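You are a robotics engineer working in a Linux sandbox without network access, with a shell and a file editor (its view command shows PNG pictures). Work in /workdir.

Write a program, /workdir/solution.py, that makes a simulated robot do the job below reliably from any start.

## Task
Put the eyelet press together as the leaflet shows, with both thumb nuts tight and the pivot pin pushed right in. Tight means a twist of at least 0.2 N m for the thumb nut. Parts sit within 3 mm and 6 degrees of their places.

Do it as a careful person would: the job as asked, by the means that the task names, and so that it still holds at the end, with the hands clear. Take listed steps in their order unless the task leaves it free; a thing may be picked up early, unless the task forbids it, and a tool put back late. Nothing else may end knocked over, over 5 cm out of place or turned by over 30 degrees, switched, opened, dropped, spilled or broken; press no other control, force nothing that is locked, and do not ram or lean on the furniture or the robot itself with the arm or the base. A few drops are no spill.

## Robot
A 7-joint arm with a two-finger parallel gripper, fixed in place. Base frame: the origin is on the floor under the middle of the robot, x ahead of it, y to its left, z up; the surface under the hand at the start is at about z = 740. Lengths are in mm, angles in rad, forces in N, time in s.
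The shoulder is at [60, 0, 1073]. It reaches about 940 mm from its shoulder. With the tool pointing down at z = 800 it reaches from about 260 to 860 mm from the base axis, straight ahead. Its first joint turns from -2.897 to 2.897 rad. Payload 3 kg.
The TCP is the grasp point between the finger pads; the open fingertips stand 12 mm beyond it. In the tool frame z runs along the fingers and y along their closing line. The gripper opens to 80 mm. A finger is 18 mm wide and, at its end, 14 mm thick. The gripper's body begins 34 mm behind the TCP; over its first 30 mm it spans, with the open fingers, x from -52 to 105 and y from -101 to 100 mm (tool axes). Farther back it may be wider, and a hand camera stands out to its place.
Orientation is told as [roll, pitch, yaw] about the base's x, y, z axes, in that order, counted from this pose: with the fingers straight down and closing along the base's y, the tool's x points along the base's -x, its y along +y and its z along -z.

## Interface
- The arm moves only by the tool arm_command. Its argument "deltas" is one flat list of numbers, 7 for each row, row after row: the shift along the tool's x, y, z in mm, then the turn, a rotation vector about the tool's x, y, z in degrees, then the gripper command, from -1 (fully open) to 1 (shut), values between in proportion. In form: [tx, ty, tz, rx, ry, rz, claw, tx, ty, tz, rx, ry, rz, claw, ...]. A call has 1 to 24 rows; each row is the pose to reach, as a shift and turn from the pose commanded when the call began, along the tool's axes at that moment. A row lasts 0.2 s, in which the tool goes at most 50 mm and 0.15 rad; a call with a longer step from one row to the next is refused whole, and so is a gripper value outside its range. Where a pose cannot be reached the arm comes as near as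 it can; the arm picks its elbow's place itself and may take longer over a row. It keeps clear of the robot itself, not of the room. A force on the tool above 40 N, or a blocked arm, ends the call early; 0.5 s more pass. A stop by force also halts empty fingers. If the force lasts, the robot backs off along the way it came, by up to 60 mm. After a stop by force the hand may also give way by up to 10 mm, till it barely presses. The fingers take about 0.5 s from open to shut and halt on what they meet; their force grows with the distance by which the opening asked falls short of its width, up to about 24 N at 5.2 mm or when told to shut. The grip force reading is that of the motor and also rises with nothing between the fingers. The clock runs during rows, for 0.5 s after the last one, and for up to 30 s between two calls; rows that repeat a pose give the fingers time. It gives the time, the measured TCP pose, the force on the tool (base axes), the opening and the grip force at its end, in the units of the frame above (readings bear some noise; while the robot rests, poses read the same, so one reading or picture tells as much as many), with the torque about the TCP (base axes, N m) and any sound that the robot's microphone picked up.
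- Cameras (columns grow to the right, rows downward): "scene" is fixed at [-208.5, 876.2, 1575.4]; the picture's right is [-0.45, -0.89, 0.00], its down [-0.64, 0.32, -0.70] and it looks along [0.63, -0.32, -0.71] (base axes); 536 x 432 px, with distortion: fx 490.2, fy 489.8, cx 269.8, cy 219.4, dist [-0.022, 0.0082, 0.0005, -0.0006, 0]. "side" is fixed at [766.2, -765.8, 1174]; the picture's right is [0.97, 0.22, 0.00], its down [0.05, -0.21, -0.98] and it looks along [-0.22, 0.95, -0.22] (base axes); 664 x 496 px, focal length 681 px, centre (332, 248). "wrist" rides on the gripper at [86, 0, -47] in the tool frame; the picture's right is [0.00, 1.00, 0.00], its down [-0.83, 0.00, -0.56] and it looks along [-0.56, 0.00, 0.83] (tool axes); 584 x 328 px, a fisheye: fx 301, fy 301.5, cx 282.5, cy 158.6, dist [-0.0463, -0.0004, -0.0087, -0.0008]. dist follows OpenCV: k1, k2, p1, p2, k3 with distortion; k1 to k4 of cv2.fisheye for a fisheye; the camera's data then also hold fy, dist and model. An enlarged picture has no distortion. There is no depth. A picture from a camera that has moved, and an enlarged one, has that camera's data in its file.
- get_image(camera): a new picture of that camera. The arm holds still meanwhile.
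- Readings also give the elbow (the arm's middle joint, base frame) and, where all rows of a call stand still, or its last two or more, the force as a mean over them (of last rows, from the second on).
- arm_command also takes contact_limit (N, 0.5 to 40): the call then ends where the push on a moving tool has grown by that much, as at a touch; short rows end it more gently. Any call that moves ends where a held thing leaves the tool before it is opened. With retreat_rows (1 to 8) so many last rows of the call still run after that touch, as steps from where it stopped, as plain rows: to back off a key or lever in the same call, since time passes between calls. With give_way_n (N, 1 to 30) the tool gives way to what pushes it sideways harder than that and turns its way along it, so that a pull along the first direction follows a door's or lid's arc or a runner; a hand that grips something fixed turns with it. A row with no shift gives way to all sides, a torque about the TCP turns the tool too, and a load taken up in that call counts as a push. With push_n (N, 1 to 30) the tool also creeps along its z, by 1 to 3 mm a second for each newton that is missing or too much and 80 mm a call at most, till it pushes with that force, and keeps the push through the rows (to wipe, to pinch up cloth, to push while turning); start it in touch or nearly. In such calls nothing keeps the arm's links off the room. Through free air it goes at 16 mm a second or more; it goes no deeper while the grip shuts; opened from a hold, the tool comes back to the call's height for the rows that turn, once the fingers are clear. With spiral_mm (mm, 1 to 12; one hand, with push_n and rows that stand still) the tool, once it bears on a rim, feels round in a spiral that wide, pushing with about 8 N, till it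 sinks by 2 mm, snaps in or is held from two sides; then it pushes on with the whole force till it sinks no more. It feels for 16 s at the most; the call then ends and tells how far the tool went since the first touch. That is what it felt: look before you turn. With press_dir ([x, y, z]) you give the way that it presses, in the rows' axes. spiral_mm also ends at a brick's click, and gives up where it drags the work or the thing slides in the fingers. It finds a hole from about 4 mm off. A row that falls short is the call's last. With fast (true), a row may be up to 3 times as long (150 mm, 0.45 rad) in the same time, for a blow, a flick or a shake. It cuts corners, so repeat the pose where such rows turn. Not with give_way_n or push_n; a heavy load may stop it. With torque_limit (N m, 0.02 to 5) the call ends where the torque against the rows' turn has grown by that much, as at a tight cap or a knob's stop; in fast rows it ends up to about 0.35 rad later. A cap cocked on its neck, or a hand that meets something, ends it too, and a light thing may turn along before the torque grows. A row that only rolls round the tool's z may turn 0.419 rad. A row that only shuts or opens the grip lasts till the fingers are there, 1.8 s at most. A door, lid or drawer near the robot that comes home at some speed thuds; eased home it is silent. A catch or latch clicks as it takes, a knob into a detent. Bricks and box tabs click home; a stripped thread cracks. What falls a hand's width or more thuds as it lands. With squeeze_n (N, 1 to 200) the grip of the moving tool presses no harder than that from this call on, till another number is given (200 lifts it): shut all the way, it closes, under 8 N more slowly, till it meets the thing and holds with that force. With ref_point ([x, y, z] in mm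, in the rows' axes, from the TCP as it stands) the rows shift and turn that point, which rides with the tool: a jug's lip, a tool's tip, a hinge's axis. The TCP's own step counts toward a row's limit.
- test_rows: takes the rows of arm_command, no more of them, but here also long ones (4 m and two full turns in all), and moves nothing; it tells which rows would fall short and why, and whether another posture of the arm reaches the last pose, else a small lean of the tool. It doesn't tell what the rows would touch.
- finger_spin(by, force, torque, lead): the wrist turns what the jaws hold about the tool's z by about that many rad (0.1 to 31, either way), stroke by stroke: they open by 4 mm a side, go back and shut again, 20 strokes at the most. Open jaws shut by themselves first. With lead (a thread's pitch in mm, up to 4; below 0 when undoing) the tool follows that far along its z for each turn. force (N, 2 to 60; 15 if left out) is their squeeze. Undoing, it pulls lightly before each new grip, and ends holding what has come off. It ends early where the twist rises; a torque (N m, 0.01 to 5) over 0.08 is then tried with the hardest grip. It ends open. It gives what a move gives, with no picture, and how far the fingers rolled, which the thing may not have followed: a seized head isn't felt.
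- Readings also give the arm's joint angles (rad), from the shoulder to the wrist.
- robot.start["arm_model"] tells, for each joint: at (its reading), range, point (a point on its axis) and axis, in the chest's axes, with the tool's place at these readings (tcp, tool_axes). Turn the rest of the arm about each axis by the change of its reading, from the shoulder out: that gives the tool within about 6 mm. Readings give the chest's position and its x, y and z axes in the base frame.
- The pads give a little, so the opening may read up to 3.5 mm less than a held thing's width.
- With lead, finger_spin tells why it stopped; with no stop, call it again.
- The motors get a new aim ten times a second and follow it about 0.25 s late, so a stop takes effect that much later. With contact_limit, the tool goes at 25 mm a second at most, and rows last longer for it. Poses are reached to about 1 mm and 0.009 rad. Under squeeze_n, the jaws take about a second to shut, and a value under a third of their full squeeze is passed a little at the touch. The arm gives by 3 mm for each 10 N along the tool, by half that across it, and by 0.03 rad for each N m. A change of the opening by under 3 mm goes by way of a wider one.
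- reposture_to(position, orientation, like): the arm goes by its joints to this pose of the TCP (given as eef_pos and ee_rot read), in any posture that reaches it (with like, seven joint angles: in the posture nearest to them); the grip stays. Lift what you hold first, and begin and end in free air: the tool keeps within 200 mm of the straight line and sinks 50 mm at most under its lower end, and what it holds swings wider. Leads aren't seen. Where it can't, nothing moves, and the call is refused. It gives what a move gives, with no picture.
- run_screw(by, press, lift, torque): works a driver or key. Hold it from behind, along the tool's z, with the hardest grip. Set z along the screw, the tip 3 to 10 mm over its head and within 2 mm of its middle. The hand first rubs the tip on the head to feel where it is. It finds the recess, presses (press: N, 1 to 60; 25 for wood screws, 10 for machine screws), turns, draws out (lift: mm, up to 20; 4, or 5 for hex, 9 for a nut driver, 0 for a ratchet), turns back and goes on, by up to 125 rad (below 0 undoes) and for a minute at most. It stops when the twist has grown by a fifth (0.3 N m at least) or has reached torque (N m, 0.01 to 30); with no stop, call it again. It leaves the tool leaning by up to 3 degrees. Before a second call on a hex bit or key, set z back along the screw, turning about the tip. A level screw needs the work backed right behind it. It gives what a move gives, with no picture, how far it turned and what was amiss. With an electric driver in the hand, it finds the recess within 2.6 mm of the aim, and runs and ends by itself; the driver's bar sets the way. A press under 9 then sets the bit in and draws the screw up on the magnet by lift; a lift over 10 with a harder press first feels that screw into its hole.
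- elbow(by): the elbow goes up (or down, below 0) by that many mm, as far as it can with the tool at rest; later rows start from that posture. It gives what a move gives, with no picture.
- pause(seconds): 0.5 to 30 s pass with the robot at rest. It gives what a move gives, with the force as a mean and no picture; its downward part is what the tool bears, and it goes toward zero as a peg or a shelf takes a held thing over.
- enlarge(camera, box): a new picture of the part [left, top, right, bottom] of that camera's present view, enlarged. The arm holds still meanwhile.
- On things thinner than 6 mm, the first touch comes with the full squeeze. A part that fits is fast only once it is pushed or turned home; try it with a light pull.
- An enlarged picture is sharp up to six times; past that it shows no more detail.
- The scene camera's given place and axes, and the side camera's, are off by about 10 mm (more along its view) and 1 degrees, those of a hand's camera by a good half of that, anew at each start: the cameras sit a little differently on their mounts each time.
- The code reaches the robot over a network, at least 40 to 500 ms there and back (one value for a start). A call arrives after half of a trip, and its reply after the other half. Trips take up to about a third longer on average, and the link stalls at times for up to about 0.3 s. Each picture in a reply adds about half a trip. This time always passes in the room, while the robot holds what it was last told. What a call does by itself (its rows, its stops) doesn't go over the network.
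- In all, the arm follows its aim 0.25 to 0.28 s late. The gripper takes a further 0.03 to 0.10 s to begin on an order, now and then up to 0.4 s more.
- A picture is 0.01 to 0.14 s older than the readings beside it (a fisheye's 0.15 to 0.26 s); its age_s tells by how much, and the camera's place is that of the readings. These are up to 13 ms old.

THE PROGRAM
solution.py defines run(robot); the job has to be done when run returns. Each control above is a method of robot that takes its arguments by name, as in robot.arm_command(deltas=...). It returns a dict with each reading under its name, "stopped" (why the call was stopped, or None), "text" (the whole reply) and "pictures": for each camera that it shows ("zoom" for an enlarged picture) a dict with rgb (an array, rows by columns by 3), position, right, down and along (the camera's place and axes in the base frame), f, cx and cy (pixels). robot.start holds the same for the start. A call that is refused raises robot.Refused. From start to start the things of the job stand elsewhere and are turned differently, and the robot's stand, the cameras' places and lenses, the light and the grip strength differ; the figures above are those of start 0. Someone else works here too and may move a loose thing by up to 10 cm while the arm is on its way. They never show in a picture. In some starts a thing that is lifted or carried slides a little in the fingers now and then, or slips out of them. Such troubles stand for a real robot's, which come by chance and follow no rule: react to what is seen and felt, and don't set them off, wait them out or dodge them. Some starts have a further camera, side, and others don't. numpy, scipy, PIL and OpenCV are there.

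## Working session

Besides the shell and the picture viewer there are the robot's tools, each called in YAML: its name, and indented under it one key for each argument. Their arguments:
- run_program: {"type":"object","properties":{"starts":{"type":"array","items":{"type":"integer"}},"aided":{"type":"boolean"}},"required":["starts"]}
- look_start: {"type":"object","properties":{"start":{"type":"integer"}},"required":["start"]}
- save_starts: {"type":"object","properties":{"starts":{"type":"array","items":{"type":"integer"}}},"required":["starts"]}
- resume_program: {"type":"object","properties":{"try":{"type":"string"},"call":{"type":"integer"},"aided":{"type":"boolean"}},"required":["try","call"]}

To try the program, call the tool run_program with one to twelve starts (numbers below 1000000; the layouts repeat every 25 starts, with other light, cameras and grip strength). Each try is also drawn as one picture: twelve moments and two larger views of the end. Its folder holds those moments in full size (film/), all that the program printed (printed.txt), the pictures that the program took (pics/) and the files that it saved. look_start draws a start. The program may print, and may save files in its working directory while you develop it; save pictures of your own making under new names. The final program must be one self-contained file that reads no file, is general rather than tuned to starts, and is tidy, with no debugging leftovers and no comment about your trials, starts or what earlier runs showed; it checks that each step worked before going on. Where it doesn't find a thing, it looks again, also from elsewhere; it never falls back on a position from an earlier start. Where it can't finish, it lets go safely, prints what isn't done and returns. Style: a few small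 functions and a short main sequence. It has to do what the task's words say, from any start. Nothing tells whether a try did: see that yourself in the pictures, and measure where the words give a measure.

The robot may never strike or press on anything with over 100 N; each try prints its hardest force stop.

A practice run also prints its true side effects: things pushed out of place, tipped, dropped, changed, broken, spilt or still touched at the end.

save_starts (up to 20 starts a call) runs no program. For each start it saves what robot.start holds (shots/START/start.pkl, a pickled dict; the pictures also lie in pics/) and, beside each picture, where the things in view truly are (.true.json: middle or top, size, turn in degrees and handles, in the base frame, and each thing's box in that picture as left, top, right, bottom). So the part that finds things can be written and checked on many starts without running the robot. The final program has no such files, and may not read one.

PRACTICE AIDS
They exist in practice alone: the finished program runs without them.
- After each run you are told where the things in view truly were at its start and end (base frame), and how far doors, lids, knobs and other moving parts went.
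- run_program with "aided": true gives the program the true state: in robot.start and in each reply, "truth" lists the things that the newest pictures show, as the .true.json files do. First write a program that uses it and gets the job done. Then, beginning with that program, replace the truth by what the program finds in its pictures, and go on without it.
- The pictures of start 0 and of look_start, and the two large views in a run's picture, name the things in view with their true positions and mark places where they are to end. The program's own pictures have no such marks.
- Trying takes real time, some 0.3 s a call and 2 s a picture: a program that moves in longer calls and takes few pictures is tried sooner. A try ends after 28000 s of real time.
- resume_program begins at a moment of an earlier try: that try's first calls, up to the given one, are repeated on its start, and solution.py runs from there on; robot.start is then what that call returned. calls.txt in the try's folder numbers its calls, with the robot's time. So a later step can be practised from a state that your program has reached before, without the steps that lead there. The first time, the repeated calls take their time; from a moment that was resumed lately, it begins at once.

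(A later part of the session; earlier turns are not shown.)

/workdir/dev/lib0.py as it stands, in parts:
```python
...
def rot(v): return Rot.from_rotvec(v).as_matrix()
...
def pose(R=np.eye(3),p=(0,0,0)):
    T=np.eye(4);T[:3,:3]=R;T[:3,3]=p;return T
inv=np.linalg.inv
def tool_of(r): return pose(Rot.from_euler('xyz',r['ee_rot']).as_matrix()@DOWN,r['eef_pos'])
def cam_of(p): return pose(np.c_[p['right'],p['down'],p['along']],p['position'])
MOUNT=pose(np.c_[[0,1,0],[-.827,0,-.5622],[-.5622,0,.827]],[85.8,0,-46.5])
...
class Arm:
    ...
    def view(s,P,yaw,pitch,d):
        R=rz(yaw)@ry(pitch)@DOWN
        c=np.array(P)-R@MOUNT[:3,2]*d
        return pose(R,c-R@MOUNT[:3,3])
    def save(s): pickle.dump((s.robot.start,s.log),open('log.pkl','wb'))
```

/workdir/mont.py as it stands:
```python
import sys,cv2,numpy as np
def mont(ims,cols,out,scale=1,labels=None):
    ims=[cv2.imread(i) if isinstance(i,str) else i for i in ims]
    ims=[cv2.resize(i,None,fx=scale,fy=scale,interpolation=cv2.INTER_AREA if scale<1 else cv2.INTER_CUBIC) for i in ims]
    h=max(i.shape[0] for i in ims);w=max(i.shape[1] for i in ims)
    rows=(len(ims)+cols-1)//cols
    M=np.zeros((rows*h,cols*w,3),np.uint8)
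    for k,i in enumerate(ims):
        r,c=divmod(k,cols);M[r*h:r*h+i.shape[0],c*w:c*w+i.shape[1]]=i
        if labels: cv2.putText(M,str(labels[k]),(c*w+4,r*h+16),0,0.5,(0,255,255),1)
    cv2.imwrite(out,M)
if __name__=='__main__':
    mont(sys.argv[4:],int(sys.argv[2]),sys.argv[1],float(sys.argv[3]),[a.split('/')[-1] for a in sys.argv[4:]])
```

View /workdir/m.png

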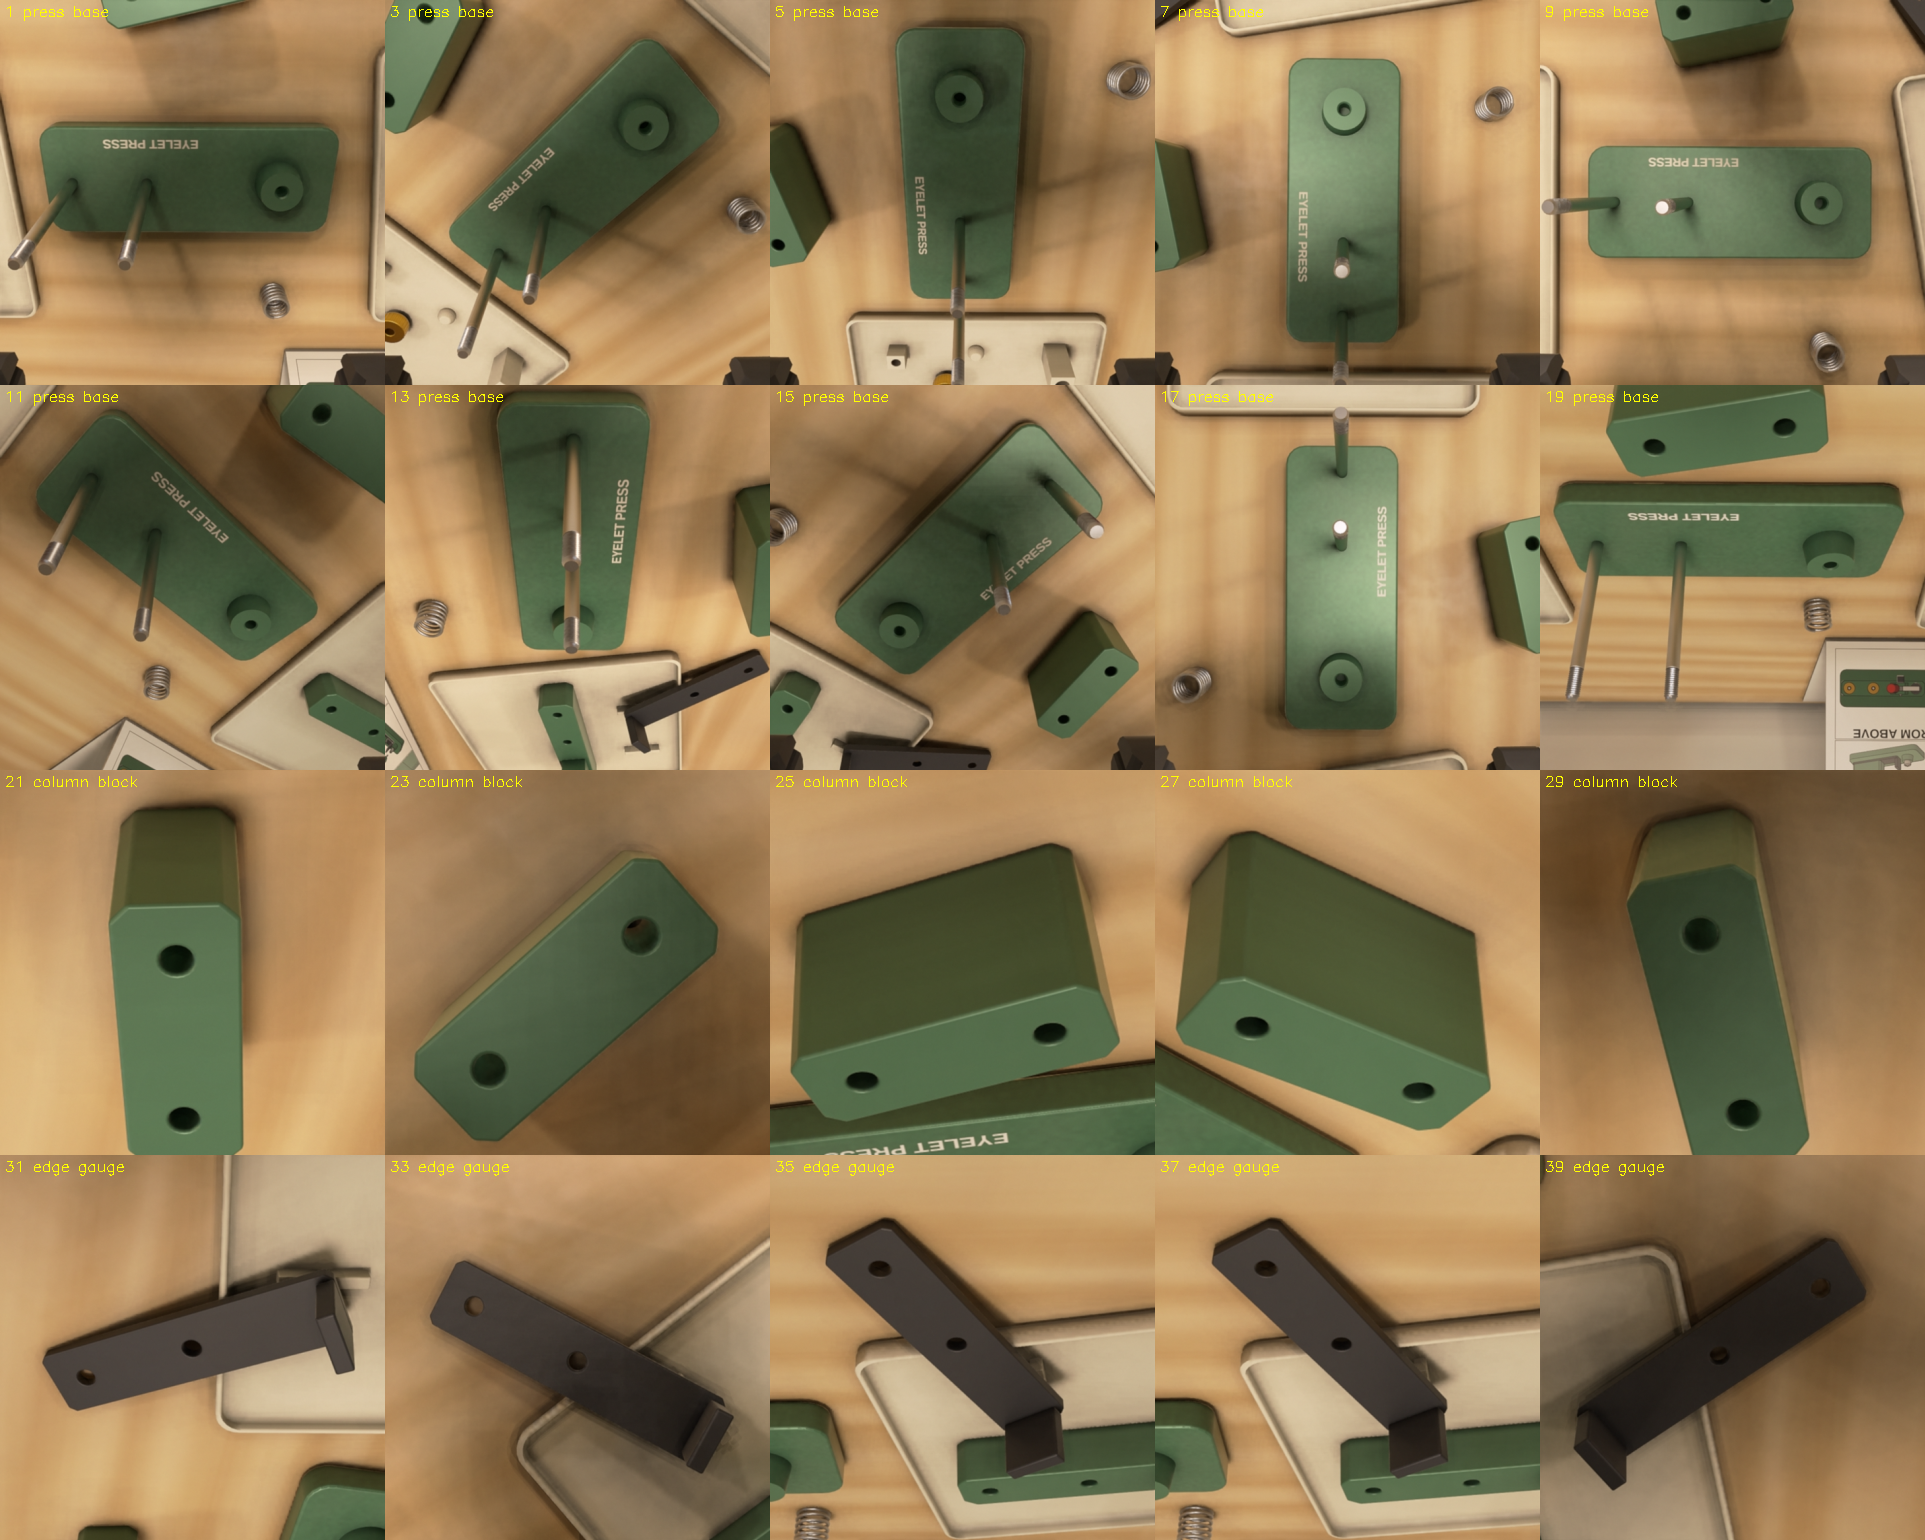

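View /workdir/m2.png

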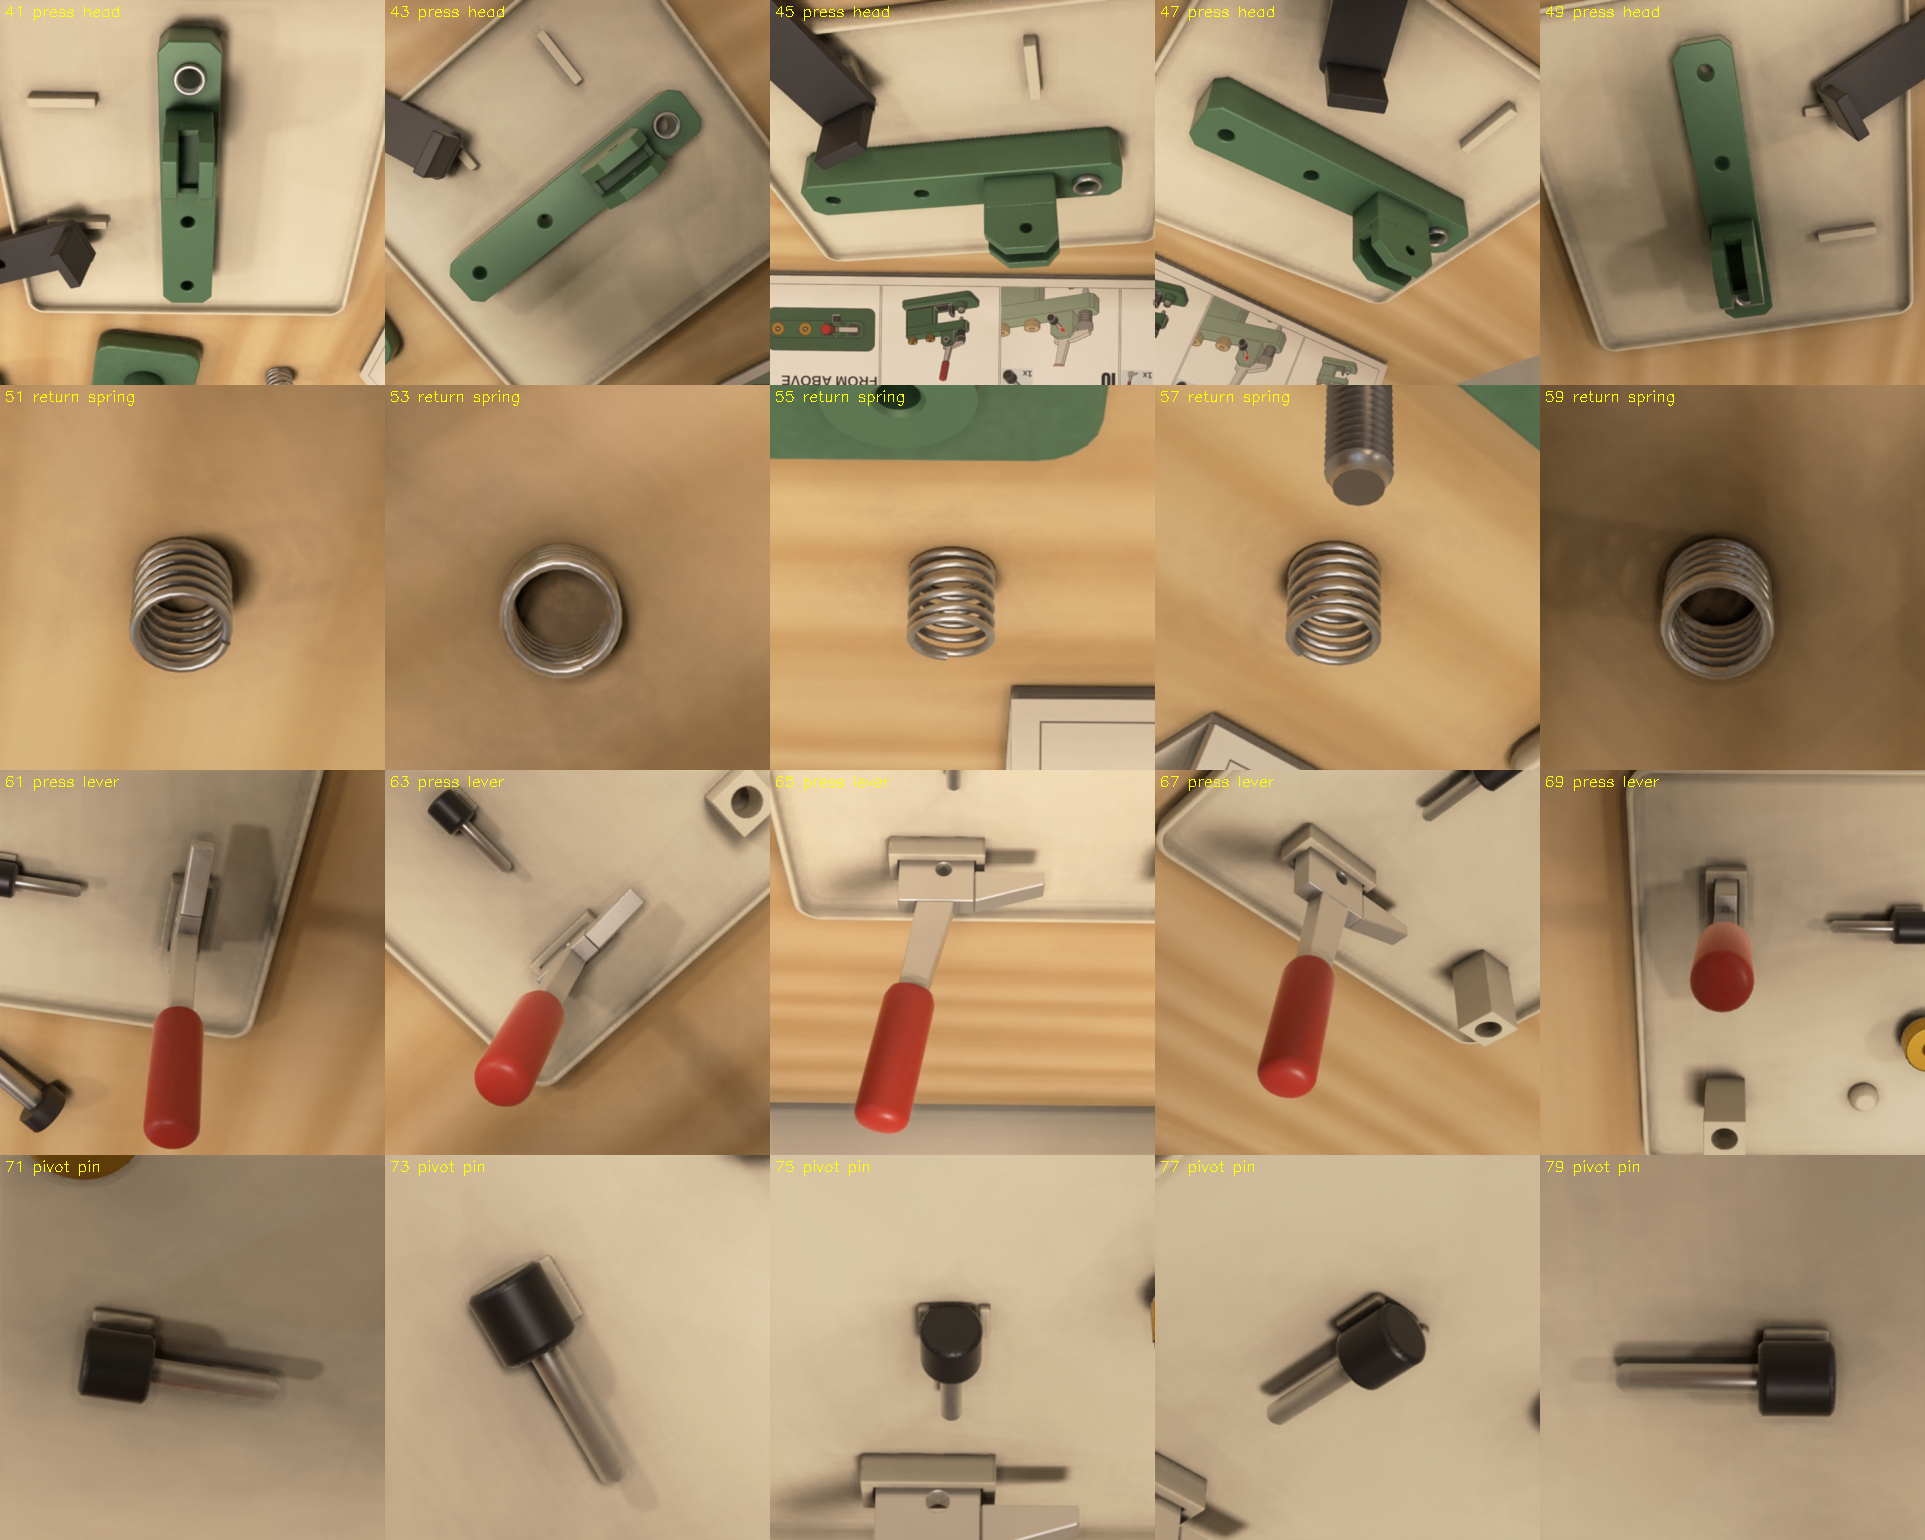

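View /workdir/m3.png

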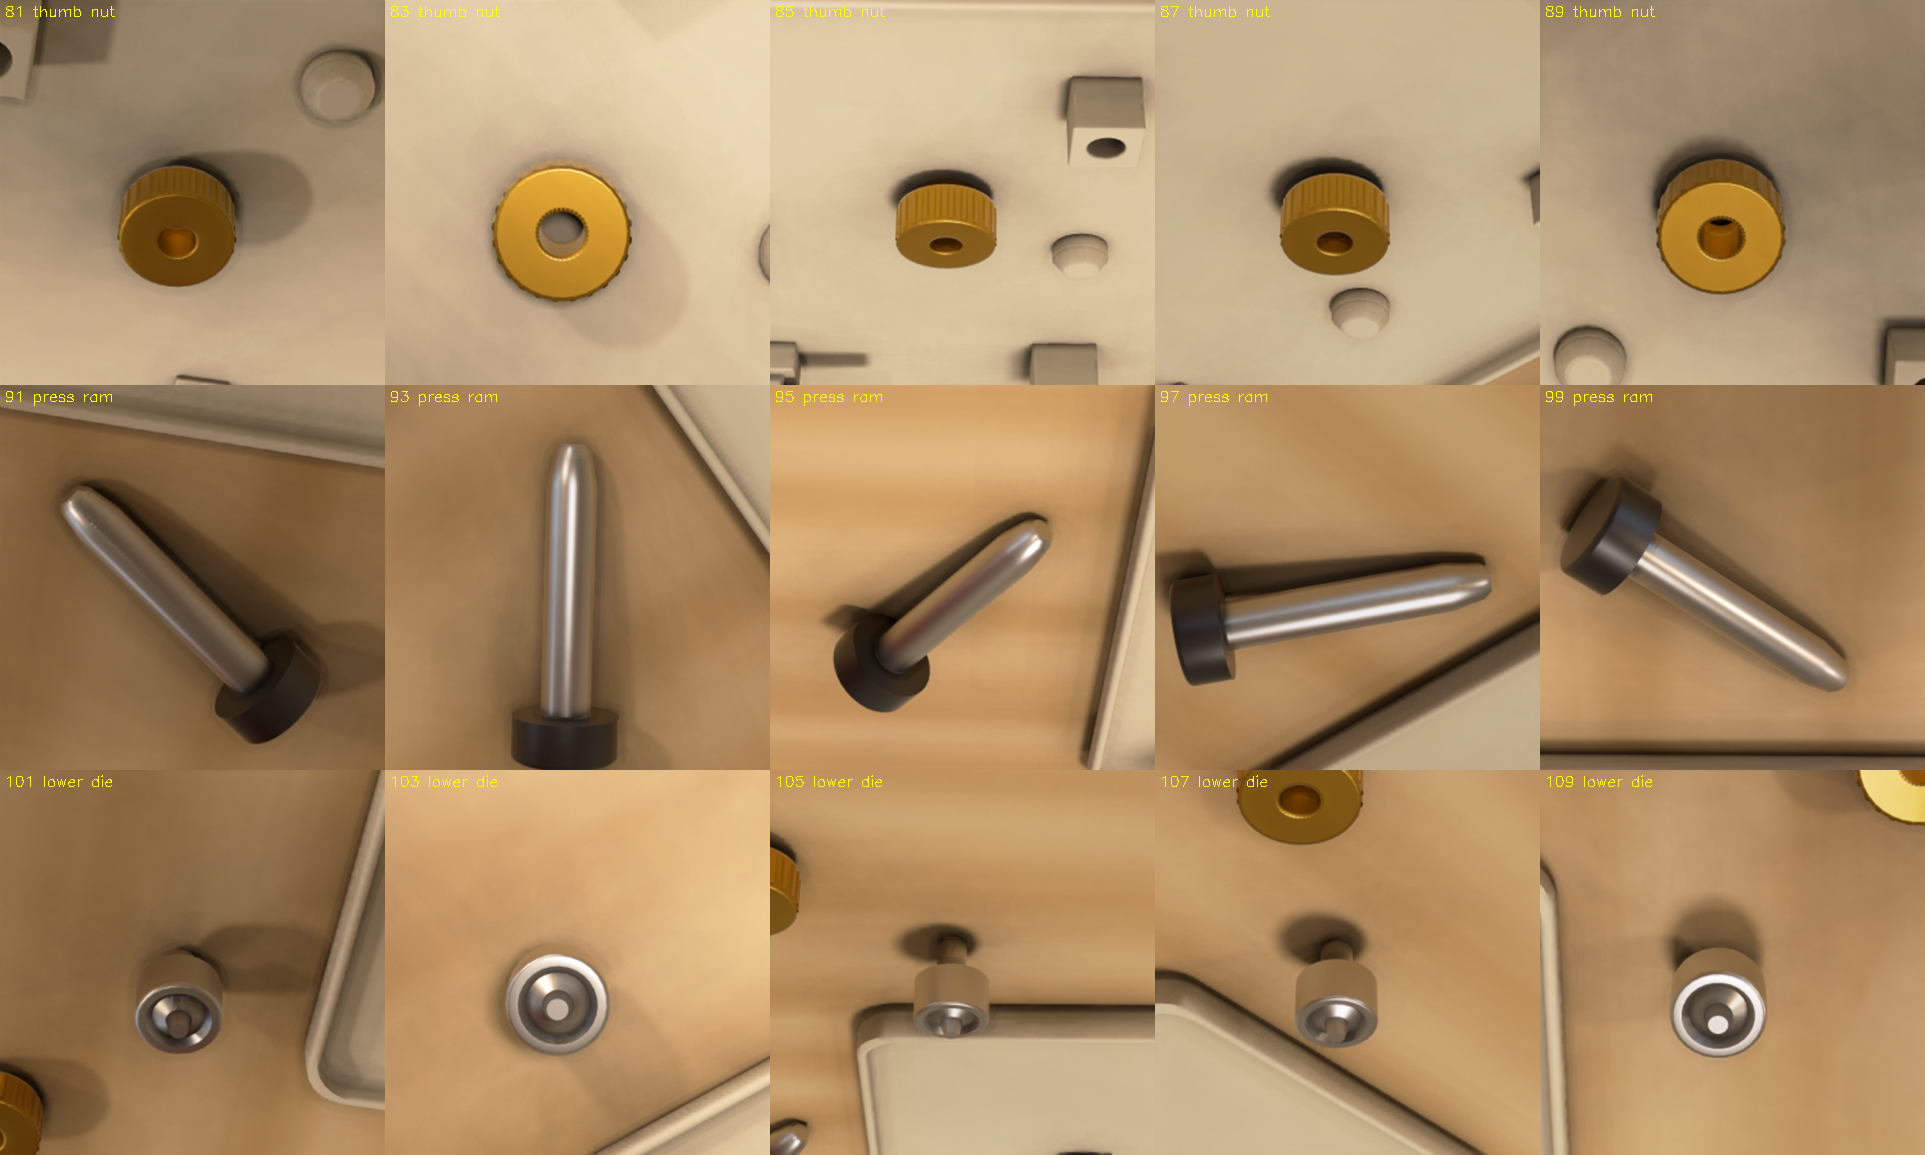

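```bash
cd /workdir; python3 - <<'E'
import sys; sys.path.insert(0,'dev')
from lib0 import *
np.set_printoptions(precision=4,suppress=True,linewidth=150)
st,log=pickle.load(open('/workdir/runs/006_start4/log.pkl','rb'))
M=[];Q=[];TT=[];CC=[]
for i,l in enumerate(log):
    if l[0]=='enlarge':
        T=tool_of(log[i-1][2]);C=cam_of(l[2]['pictures']['zoom']);m=inv(MOUNT)@inv(T)@C
        M.append(np.r_[m[:3,3],1e3*Rot.from_matrix(m[:3,:3]).as_rotvec()]);Q.append(log[i-1][2]['joint angles']);TT.append(T);CC.append(C)
M=np.array(M);print(M.mean(0),M.std(0));print(M[:8])
am=st['arm_model']
def fk(q):
    T=np.eye(4)
    for a,p,d in zip(am['axis'],am['point'],np.array(q)-am['at']):
        R=rot(np.array(a)/np.linalg.norm(a)*d);T=T@pose(R,p-R@p)
    return pose(p=[0,0,1073])@T@pose(np.array(am['tool_axes']).T,am['tcp'])
for S in (TT,[c@inv(MOUNT) for c in CC]):
    E=np.array([np.r_[(m:=inv(fk(q))@T)[:3,3],1e3*Rot.from_matrix(m[:3,:3]).as_rotvec()] for q,T in zip(Q,S)])
    print(E.mean(0),E.std(0))
print(am)
E
```

```text
[ 0.2601  0.0311 -0.2048  0.577  -0.3636 -0.0722] [0.3695 0.3563 0.29   1.1227 1.1309 1.3064]
[[-0.0615 -0.5096  0.0465  1.6739 -0.4737 -0.523 ]
 [ 0.0151 -0.0305 -0.261   0.236  -0.1766 -3.0583]
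 [-0.4223 -0.1212 -0.3272 -0.6107  0.2582 -1.9615]
 [-0.2085 -0.0118  0.0995 -0.5662 -0.619   0.4494]
 [ 0.431  -0.1074 -0.5988  0.2389  0.4129  2.3166]
 [ 0.5718  0.1798 -0.6372  0.2702 -0.0854 -0.7287]
 [ 0.5094  0.7457  0.1539  1.5481 -0.2524  2.4059]
 [ 0.2039  0.4039 -0.0295 -1.5109 -0.5528  0.4097]]
[-0.0014 -0.1065  0.0089  0.3211  0.0426  0.3081] [0.3728 0.3289 0.3164 1.1365 0.9162 1.0537]
[ 0.1145  0.126  -0.1283  0.6625  0.6196  0.4529] [0.5746 0.4475 0.3762 1.2658 1.3533 1.4968]
{'at': [0.5051, -0.62012, 0.00367, 2.6145, 0.00244, 1.14738, 0.50754], 'range': [[-2.86234, 2.86234], [-1.72788, 1.72788], [-2.86234, 2.86234], [0.10472, 3.03687], [-2.86234, 2.86234], [-0.57596, 3.12414], [-3.64774, 2.07694]], 'point': [[60.0, 0.0, 0.0], [60.0, 0.0, 0.0], [-100.7, -88.9, 257.2], [-42.1, -56.1, 305.1], [293.4, 130.5, 222.5], [293.4, 130.5, 222.5], [370.4, 173.3, 115.5]], 'axis': [[0.0, 0.0, 1.0], [-0.4839, 0.8751, 0.0], [-0.5086, -0.2813, 0.8138], [-0.4865, 0.8737, -0.0021], [0.7969, 0.4428, -0.411], [-0.4857, 0.8741, 0.0001], [-0.0001, 0.0001, -1.0]], 'slides': [False, False, False, False, False, False, False], 'tcp': [370.4, 173.3, 15.5], 'tool_axes': [[-1.0, 0.0004, 0.0001], [0.0004, 1.0, 0.0001], [-0.0001, 0.0001, -1.0]]}
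```

```bash
mkdir -p /workdir/src; cd /workdir; cat > src/a_geometry.py <<'E'
import cv2
import numpy as np
from numpy.linalg import inv, norm
from scipy.spatial.transform import Rotation

# ---------------------------------------------------------------- poses (4 x 4, mm and degrees)

X, Y, Z = np.eye(3)
DOWN = np.diag([-1.0, 1.0, -1.0, 1.0])


def unit(v):
    return v / np.maximum(norm(v, axis=-1, keepdims=True), 1e-12)


def pose(axes=np.eye(3), at=(0, 0, 0)):
    T = np.eye(4)
    T[:3, :3], T[:3, 3] = axes, at
    return T


def shift(x=0.0, y=0.0, z=0.0):
    return pose(at=(x, y, z))


def turn(axis, degrees):
    return pose(cv2.Rodrigues(np.radians(degrees) * np.asarray(axis, float))[0])


def nudge(step):
    """Pose from a shift (mm) and a rotation vector (rad)."""
    return pose(cv2.Rodrigues(np.array(step[3:], float))[0], step[:3])


def rotvec(T):
    return Rotation.from_matrix(T[:3, :3]).as_rotvec()


def apply(T, points):
    return np.asarray(points, float) @ T[:3, :3].T + T[:3, 3]


def heading(v):
    return np.degrees(np.arctan2(v[1], v[0]))


def angle(a, b):
    return np.degrees(np.arccos(np.clip(unit(a) @ unit(b), -1, 1)))


def between(A, B, share):
    D = inv(A) @ B
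    return A @ nudge(share * np.r_[D[:3, 3], rotvec(D)])

E
cat > src/b_shapes.py <<'E'

# ---------------------------------------------------------------- shapes, made of convex solids

def circle(r, z, x=0.0, n=36):
    a = np.arange(n) * 2 * np.pi / n
    return np.c_[x + r * np.cos(a), r * np.sin(a), np.full(n, z)]


def oblong(x0, x1, half, z, corner=0.0, n=2):
    """Level outline whose corners are sharp, cut off (n = 2) or round."""
    mids = [(x1 - corner, half - corner), (x0 + corner, half - corner),
            (x0 + corner, corner - half), (x1 - corner, corner - half)]
    return np.array([(x + corner * np.cos(a), y + corner * np.sin(a), z) for k, (x, y) in enumerate(mids)
                     for a in np.pi / 2 * (k + np.linspace(0, 1, n if corner else 1))])


class Solid:
    """The convex body between two outlines, with its faces and edges."""

    def __init__(self, a, b, paint, bevel=0.5):
        self.corners, self.paint, self.bevel = np.r_[a, b], paint, bevel
        a1, b1 = np.roll(a, -1, 0), np.roll(b, -1, 0)
        ends = [np.cross(c - c.mean(0), c1 - c.mean(0)).sum(0) for c, c1 in ((a, a1), (b, b1))]
        n, on = unit(np.r_[np.cross(a1 - a + b1 - b, b - a), ends]), np.r_[a, a[:1], b[:1]]
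        n *= np.sign(np.sum(n * (on - self.corners.mean(0)), 1))[:, None]
        self.normals, self.offsets = n, np.sum(n * on, 1)
        side, foot, top = n[:-2], np.tile(n[-2], (len(a), 1)), np.tile(n[-1], (len(a), 1))
        self.edges = np.r_[np.c_[a, a1, side, foot], np.c_[b, b1, side, top], np.c_[a, b, side, np.roll(side, 1, 0)]]

    def distance(self, points):
        return (points @ self.normals.T - self.offsets).max(1)

    def hides(self, points, eye):
        out = points @ self.normals.T - self.offsets + 0.15
        rate = (eye - points) @ self.normals.T
        cross = -out / np.where(np.abs(rate) < 1e-9, 1e-9, rate)
        return np.where(rate < 0, cross, 0).max(1) < np.where(rate < 0, 1, cross).min(1)


def slab(x0, x1, half, z0, z1, paint, corner=0.0, n=2, bevel=0.5):
    return [Solid(oblong(x0, x1, half, z0, corner, n), oblong(x0, x1, half, z1, corner, n), paint, bevel)]


def lathe(profile, paint, at=np.eye(4), bevel=0.3):
    """Solids of revolution about z through a list of (radius, height)."""
    rings = [apply(at, circle(r, z)) for r, z in profile]
    return [Solid(a, b, paint, bevel) for a, b in zip(rings, rings[1:])]


def plate(outline, y0, y1, paint, bevel=0.4):
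    """An outline of (x, z), drawn out along y."""
    x, z = np.transpose(outline)
    return [Solid(np.c_[x, 0 * x + y0, z], np.c_[x, 0 * x + y1, z], paint, bevel)]


def rim(r, at):
    """Edges of a circle on a flat face, such as the mouth of a hole."""
    ring = apply(at, circle(r, 0, n=20))
    return np.c_[ring, np.roll(ring, -1, 0), np.tile(at[:3, 2], (len(ring), 2))]


class Shape:
    """Solids and rims, with points spread along their edges."""

    def __init__(self, solids, rims=(), spacing=2.0):
        self.solids, self.corners = solids, np.concatenate([s.corners for s in solids])
        self.middle = (self.corners.min(0) + self.corners.max(0)) / 2
        groups = [s.edges for s in solids] + list(rims)
        edges = np.concatenate(groups)
        owner = np.repeat(np.arange(len(groups)), [len(g) for g in groups])
        length = norm(edges[:, 3:6] - edges[:, :3], axis=1)
        count = np.maximum(1, length / spacing + 0.437).astype(int)
        share = np.concatenate([(np.arange(c) + 0.5) / c for c in count])[:, None]
        edges, owner = np.repeat(edges, count, 0), np.repeat(owner, count)
        self.points = edges[:, :3] * (1 - share) + edges[:, 3:6] * share
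        self.along, self.n1, self.n2 = unit(edges[:, 3:6] - edges[:, :3]), edges[:, 6:9], edges[:, 9:]
        self.owner, self.is_rim = owner, owner >= len(solids)
        self.weight = np.where(self.is_rim, 1, np.minimum(1, np.repeat(length / count, count) / spacing))
        self.bevel = np.array([s.bevel for s in solids] + [0] * len(rims))[owner]
        covered = [self.distance(self.points + 0.1 * n - 0.05 * unit(self.n1 + self.n2)) < 0 for n in (self.n1, self.n2)]
        self.seam = (covered[0] | covered[1]) & ~self.is_rim
        self.sharp = (np.sum(self.n1 * self.n2, 1) < 0.6) | self.is_rim

    def distance(self, points):
        return np.min([s.distance(points) for s in self.solids], 0)

    def hides(self, points, eye):
        return np.any([s.hides(points, eye) for s in self.solids], 0)

    def edges_seen(self, eye):
        """Indices and places of the edge points that show from the eye."""
        ray = unit(eye - self.points)
        f1, f2 = np.sum(ray * self.n1, 1), np.sum(ray * self.n2, 1)
        outline = f1 * f2 < 0
        i = np.flatnonzero((outline | self.sharp & (np.minimum(f1, f2) > 0.08)) & ~self.seam)
        i = i[~self.hides(self.points[i], eye)]
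        both, bevel = self.n1[i] + self.n2[i], self.bevel[i, None]
        out = unit(np.cross(ray[i], self.along[i]))
        out = np.where(outline[i, None], out * np.sign(np.sum(out * both, 1))[:, None], unit(both))
        core = self.points[i] - bevel * both / (1 + np.sum(self.n1[i] * self.n2[i], 1))[:, None]
        return i, core + bevel * out

E
cat > src/d_vision.py <<'E'

# ---------------------------------------------------------------- pictures, and fitting shapes to their edges

class View:
    """An enlarged picture of the hand camera and the tool pose that it was taken from."""

    def __init__(self, picture, tool, mount, opening=80.0):
        self.rgb, self.tool, self.mount, self.opening = picture["rgb"], tool, mount, opening
        self.f, self.centre = picture["f"], np.array([picture["cx"], picture["cy"]]) - 0.5
        self.size = np.array(self.rgb.shape[1::-1])
        r, g, b = np.log(cv2.GaussianBlur(self.rgb.astype(np.float32), (0, 0), 0.8) + 40).transpose(2, 0, 1)
        self.tone = np.dstack([(r + g + b) / 3, 2.5 * (r - g), 2.0 * (g - b)])
        self.screens = []

    @property
    def camera(self):
        return self.tool @ self.mount

    def project(self, points):
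        p = apply(inv(self.camera), points)
        return self.f * p[..., :2] / np.maximum(p[..., 2:], 1) + self.centre

    def on_level(self, pixels, z):
        """Where the rays through these pixels meet the height z."""
        flat = (np.asarray(pixels, float) - self.centre) / self.f
        ray = np.concatenate([flat, np.ones_like(flat[..., :1])], -1) @ self.camera[:3, :3].T
        return self.camera[:3, 3] + ray * (z - self.camera[2, 3]) / np.minimum(ray[..., 2:], -1e-3)

    def shows(self, points):
        px = self.project(points)
        seen = np.all((px > 3) & (px < self.size - 4), 1)
        for shape, T in self.screens:
            seen &= ~shape.hides(apply(inv(T), points), apply(inv(T), self.camera[:3, 3]))
        return seen

    def edges(self, shape, T):
        """The shape's edge points in sight: indices, places in the shape, pixels and directions across."""
        i, local = shape.edges_seen(apply(inv(T), self.camera[:3, 3]))
        seen = self.shows(apply(T, local))
        i, local = i[seen], local[seen]
        px = self.project(apply(T, local))
        along = unit(self.project(apply(T, local + 0.1 * shape.along[i])) - px)
        return i, local, px, along[:, ::-1] * (1, -1)


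def sample(image, px):
    px = px.astype(np.float32)
    return cv2.remap(image, px[..., 0], px[..., 1], cv2.INTER_LINEAR, borderMode=cv2.BORDER_REPLICATE)


def nearest_edges(view, px, across, reach):
    """How far across from each pixel a like-running edge lies, and how clear that edge is (0 to 1)."""
    steps = np.arange(-int(reach) - 3, int(reach) + 4.0)
    line, along = px[:, None] + steps[:, None] * across[:, None], (across[:, ::-1] * (1, -1))[:, None]
    left, mid, right = (sample(view.tone, line + k * along) for k in (-2, 0, 2))
    mean = (left + mid + right) / 3
    slope = norm(mean[:, 2:] - mean[:, :-2], axis=2) / 2
    askew = norm(right - left, axis=2)[:, 2:-2] / 4
    a, b, c = slope[:, :-2], slope[:, 1:-1], slope[:, 2:]
    strength = np.maximum(b - 1.5 * askew - 0.004, 0) * ((b >= a) & (b > c))
    clear = strength / (strength + 0.025)
    k = np.argmax(clear * np.exp(-1.2 * (steps[2:-2] / reach) ** 2), 1)
    a, b, c, clear = (v[np.arange(len(k)), k] for v in (a, b, c, clear))
    return steps[2:-2][k] + np.clip((c - a) / np.maximum(2 * (2 * b - a - c), 1e-9), -0.5, 0.5), clear


def edge_errors(shape, T, view, reach):
    """Misfit of each edge point (mm), its clearness and weight, and its slopes by the pose and by the mount."""
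    i, local, px, across = view.edges(shape, T)
    if len(i) == 0:
        return np.zeros(0), np.zeros(0), np.zeros(0), np.zeros((0, 12))
    seen_from = inv(view.camera) @ T
    p = apply(seen_from, local)
    scale = p[:, 2] / view.f
    offset, clear = nearest_edges(view, px, across, np.clip(reach / np.median(scale), 2.5, 60))
    n = np.c_[across, -np.sum(across * p[:, :2], 1) / p[:, 2]]
    m = n @ seen_from[:3, :3]
    return offset * scale, clear, shape.weight[i], np.c_[m, np.cross(local, m), -n, -np.cross(p, n)]

E
cat > dev/dims.py <<'E'
import pickle,sys
for f in ('a_geometry','b_shapes','d_vision'): exec(open(f'/workdir/src/{f}.py').read())
sys.path.insert(0,'/workdir')
from mont import mont
np.set_printoptions(precision=2,suppress=True,linewidth=150)
def tool_of(r): return pose(Rotation.from_euler('xyz',r['ee_rot']).as_matrix(),r['eef_pos'])@DOWN
M0=pose(np.c_[[0,1,0],unit(np.array([-.827,0,-.5622])),unit(np.array([-.5622,0,.827]))],[85.8,0,-46.5])
def load(fn,mount):
    st,log=pickle.load(open(fn,'rb'));V={}
    for i,l in enumerate(log):
        if 'eef_pos' in l[2]: r=l[2]
        if l[0]=='enlarge' and l[1]['camera']=='wrist': V.setdefault(l[4],[]).append(View(l[2]['pictures']['zoom'],tool_of(r),mount,r['grip_width']))
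    return st,V
def overlay(v,shape,T,up=1,crop=False):
    im=cv2.resize(v.rgb[...,::-1].copy(),None,fx=up,fy=up,interpolation=cv2.INTER_CUBIC)
    i,l,px,ac=v.edges(shape,T);px=(px+.5)*up-.5
    for p in px: cv2.circle(im,tuple((p*16).astype(int)),10,(255,0,255),-1,cv2.LINE_AA,4)
    if crop and len(px):
        c=(px.min(0)+px.max(0))/2;h=(px.max(0)-px.min(0)).max()/2+15;s=crop/(2*h)
        im=cv2.warpAffine(v.rgb[...,::-1].copy(),np.array([[s,0,crop/2-s*c[0]],[0,s,crop/2-s*c[1]]]),(crop,crop),flags=cv2.INTER_CUBIC)
        for p in px: cv2.circle(im,tuple((((p-c)*s+crop/2)*16).astype(int)),10,(255,0,255),-1,cv2.LINE_AA,4)
    return im
def joint(items,mount,fitmount,reaches=(6,5,4,3,2,2,1.5,1,1,.7,.7,.7)):
    # items: dict(make, dims, T, views, sig)
    for reach in reaches:
        n=6+sum(6+len(it['dims']) for it in items);H=np.zeros((n,n));g=np.zeros(n);o=6;rows=[]
        for it in items:
            d=it['dims'];keys=list(d);S=it['make'](**d);Sp=[it['make'](**{**d,k:d[k]+1e-4}) for k in keys]
            for v in it['views']:
                e,c,w,J=edge_errors(S,it['T'],v,reach);i=v.edges(S,it['T'])[0]
                A=np.zeros((len(e),n));A[:,:6]=J[:,6:];A[:,o:o+6]=J[:,:6]
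                for k,s in enumerate(Sp): A[:,o+6+k]=np.sum((s.points[i]-S.points[i])/1e-4*J[:,:3],1)
                rows.append((A,e,c*w,it,v))
            H[o:o+6,o:o+6]+=np.diag(.02/np.array(it['sig'])**2);
            for k in range(len(keys)): H[o+6+k,o+6+k]+=1
            o+=6+len(keys)
        H[:6,:6]+=np.eye(6)*(1e-3 if fitmount else 1e14)
        A,e,w=[np.concatenate([r[k] for r in rows]) for k in range(3)];x=np.zeros(n)
        for _ in range(5):
            ww=w/(1+((e-A@x)/(reach/3))**2)**2
            x=np.linalg.solve(H+A.T@(A*ww[:,None]),A.T@(ww*e))
        mount[:]=mount@nudge(x[:6]);o=6
        for it in items:
            it['T']=it['T']@nudge(x[o:o+6])
            for k,key in enumerate(it['dims']): it['dims'][key]+=x[o+6+k]
            o+=6+len(it['dims'])
    for it in items:
        print(it['make'].__name__,it['T'][:3,3],np.degrees(Rotation.from_matrix(it['T'][:3,:3]).as_euler('xyz')),{k:round(float(v),2) for k,v in it['dims'].items()})
        print('   med err',np.array([np.median(np.abs(r[1][r[2]>.2])) for r in rows if r[3] is it]))
    D=inv(M0)@mount;print('mount',D[:3,3],np.degrees(rotvec(D)))
E
cat > dev/dims1.py <<'E'
exec(open('/workdir/dev/dims.py').read())
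mount=M0.copy();st,V=load('/workdir/runs/006_start4/log.pkl',mount)
tr={t['name']:t for t in st['truth'][::-1]}
def T0(n): t=tr[n];return shift(*t['centre'][:2],t['foot_top_z'][0])@turn(Z,t['yaw'])
def base(L=107.5,W=42.5,H=14,c=14,bx=-65,br0=18,br1=15,bh=30,hr=4.5,s1=30,s2=90,sh=123,sr=4):
    return Shape(slab(-L,L,W,0,H,'g',c,6,1.)+lathe([(br0,H),(br1,bh)],'g',shift(bx))+lathe([(sr,H),(sr,sh-1),(3,sh)],'s',shift(s1))+lathe([(sr,H),(sr,sh-1),(3,sh)],'s',shift(s2)),[rim(hr,shift(bx,0,bh))])
def column(L=44.5,W=17,H=55,c=6,h1=-30,h2=30,hr=4.5):
    return Shape(slab(-L,L,W,0,H,'g',c),[rim(hr,shift(h1,0,H)),rim(hr,shift(h2,0,H))])
def head(L=94.5,W=17,H=24,c=6,h1=20,h2=80,hr=4.5,bx=-75):
    return Shape(slab(-L,L,W,0,H,'g',c)+slab(-58,-14,14,H,60,'g'),[rim(hr,shift(h1,0,H)),rim(hr,shift(h2,0,H))])
flat=[10,10,10,1e-5,1e-5,1]
items=[dict(make=base,dims=dict(H=14),T=T0('press base'),views=V['press base'],sig=flat),dict(make=column,dims={},T=T0('column block'),views=V['column block'],sig=flat)]
joint(items,mount,True,(10,8,6,5,4,3,2))
items[0]['dims']=dict(L=107.5,W=42.5,H=14,c=14,bx=-65,br0=18,br1=15,bh=30,hr=4.5,s1=30,s2=90,sh=123,sr=4)
items[1]['dims']=dict(L=44.5,W=17,H=55,c=6,h1=-30,h2=30,hr=4.5)
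items.append(dict(make=head,dims=dict(L=94.5,W=17,H=24,c=6,h1=20,h2=80,hr=4.5),T=T0('press head'),views=V['press head'],sig=flat))
joint(items,mount,True)
np.save('/workdir/dev/mount4.npy',mount)
mont([overlay(it['views'][k],it['make'](**it['dims']),it['T']) for it,ks in zip(items,[(0,5,9),(2,),(2,3)]) for k in ks],3,'/workdir/m.png')
E
time python3 dev/dims1.py
```

```text
base [648.1   10.15 741.46] [  0.01   0.01 -89.99] {'H': 14.4}
   med err [0.35 0.63 0.16 0.19 0.21 0.51 0.29 0.19 0.29 0.35]
column [516.66   6.49 739.2 ] [  0.    -0.   -77.97] {}
   med err [0.19 0.24 0.2  0.22 0.3 ]
mount [ 3.23 -6.25 -1.3 ] [ 0.01  0.05 -0.35]
base [648.12  10.1  741.24] [  0.01   0.   -89.99] {'L': 107.22, 'W': 42.29, 'H': 14.9, 'c': 13.86, 'bx': -65.6, 'br0': 16.83, 'br1': 15.16, 'bh': 31.55, 'hr': 4.14, 's1': 31.35, 's2': 86.56, 'sh': 120.56, 'sr': 3.88}
   med err [0.34 0.22 0.1  0.12 0.16 0.44 0.22 0.15 0.16 0.1 ]
column [516.69   6.53 739.47] [  0.    -0.   -77.99] {'L': 44.32, 'W': 16.77, 'H': 54.75, 'c': 5.07, 'h1': -27.54, 'h2': 27.38, 'hr': 4.51}
   med err [0.13 0.12 0.11 0.08 0.13]
head [650.2  279.07 744.66] [  0.    -0.   -80.55] {'L': 94.36, 'W': 16.88, 'H': 24.77, 'c': 6.71, 'h1': 22.36, 'h2': 76.99, 'hr': 4.52}
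   med err [0.18 0.3  0.07 0.12 0.4 ]
mount [ 2.99 -6.23 -0.71] [-0.    0.09 -0.34]
real	0m6.523s
user	0m10.134s
sys	0m0.570s
```

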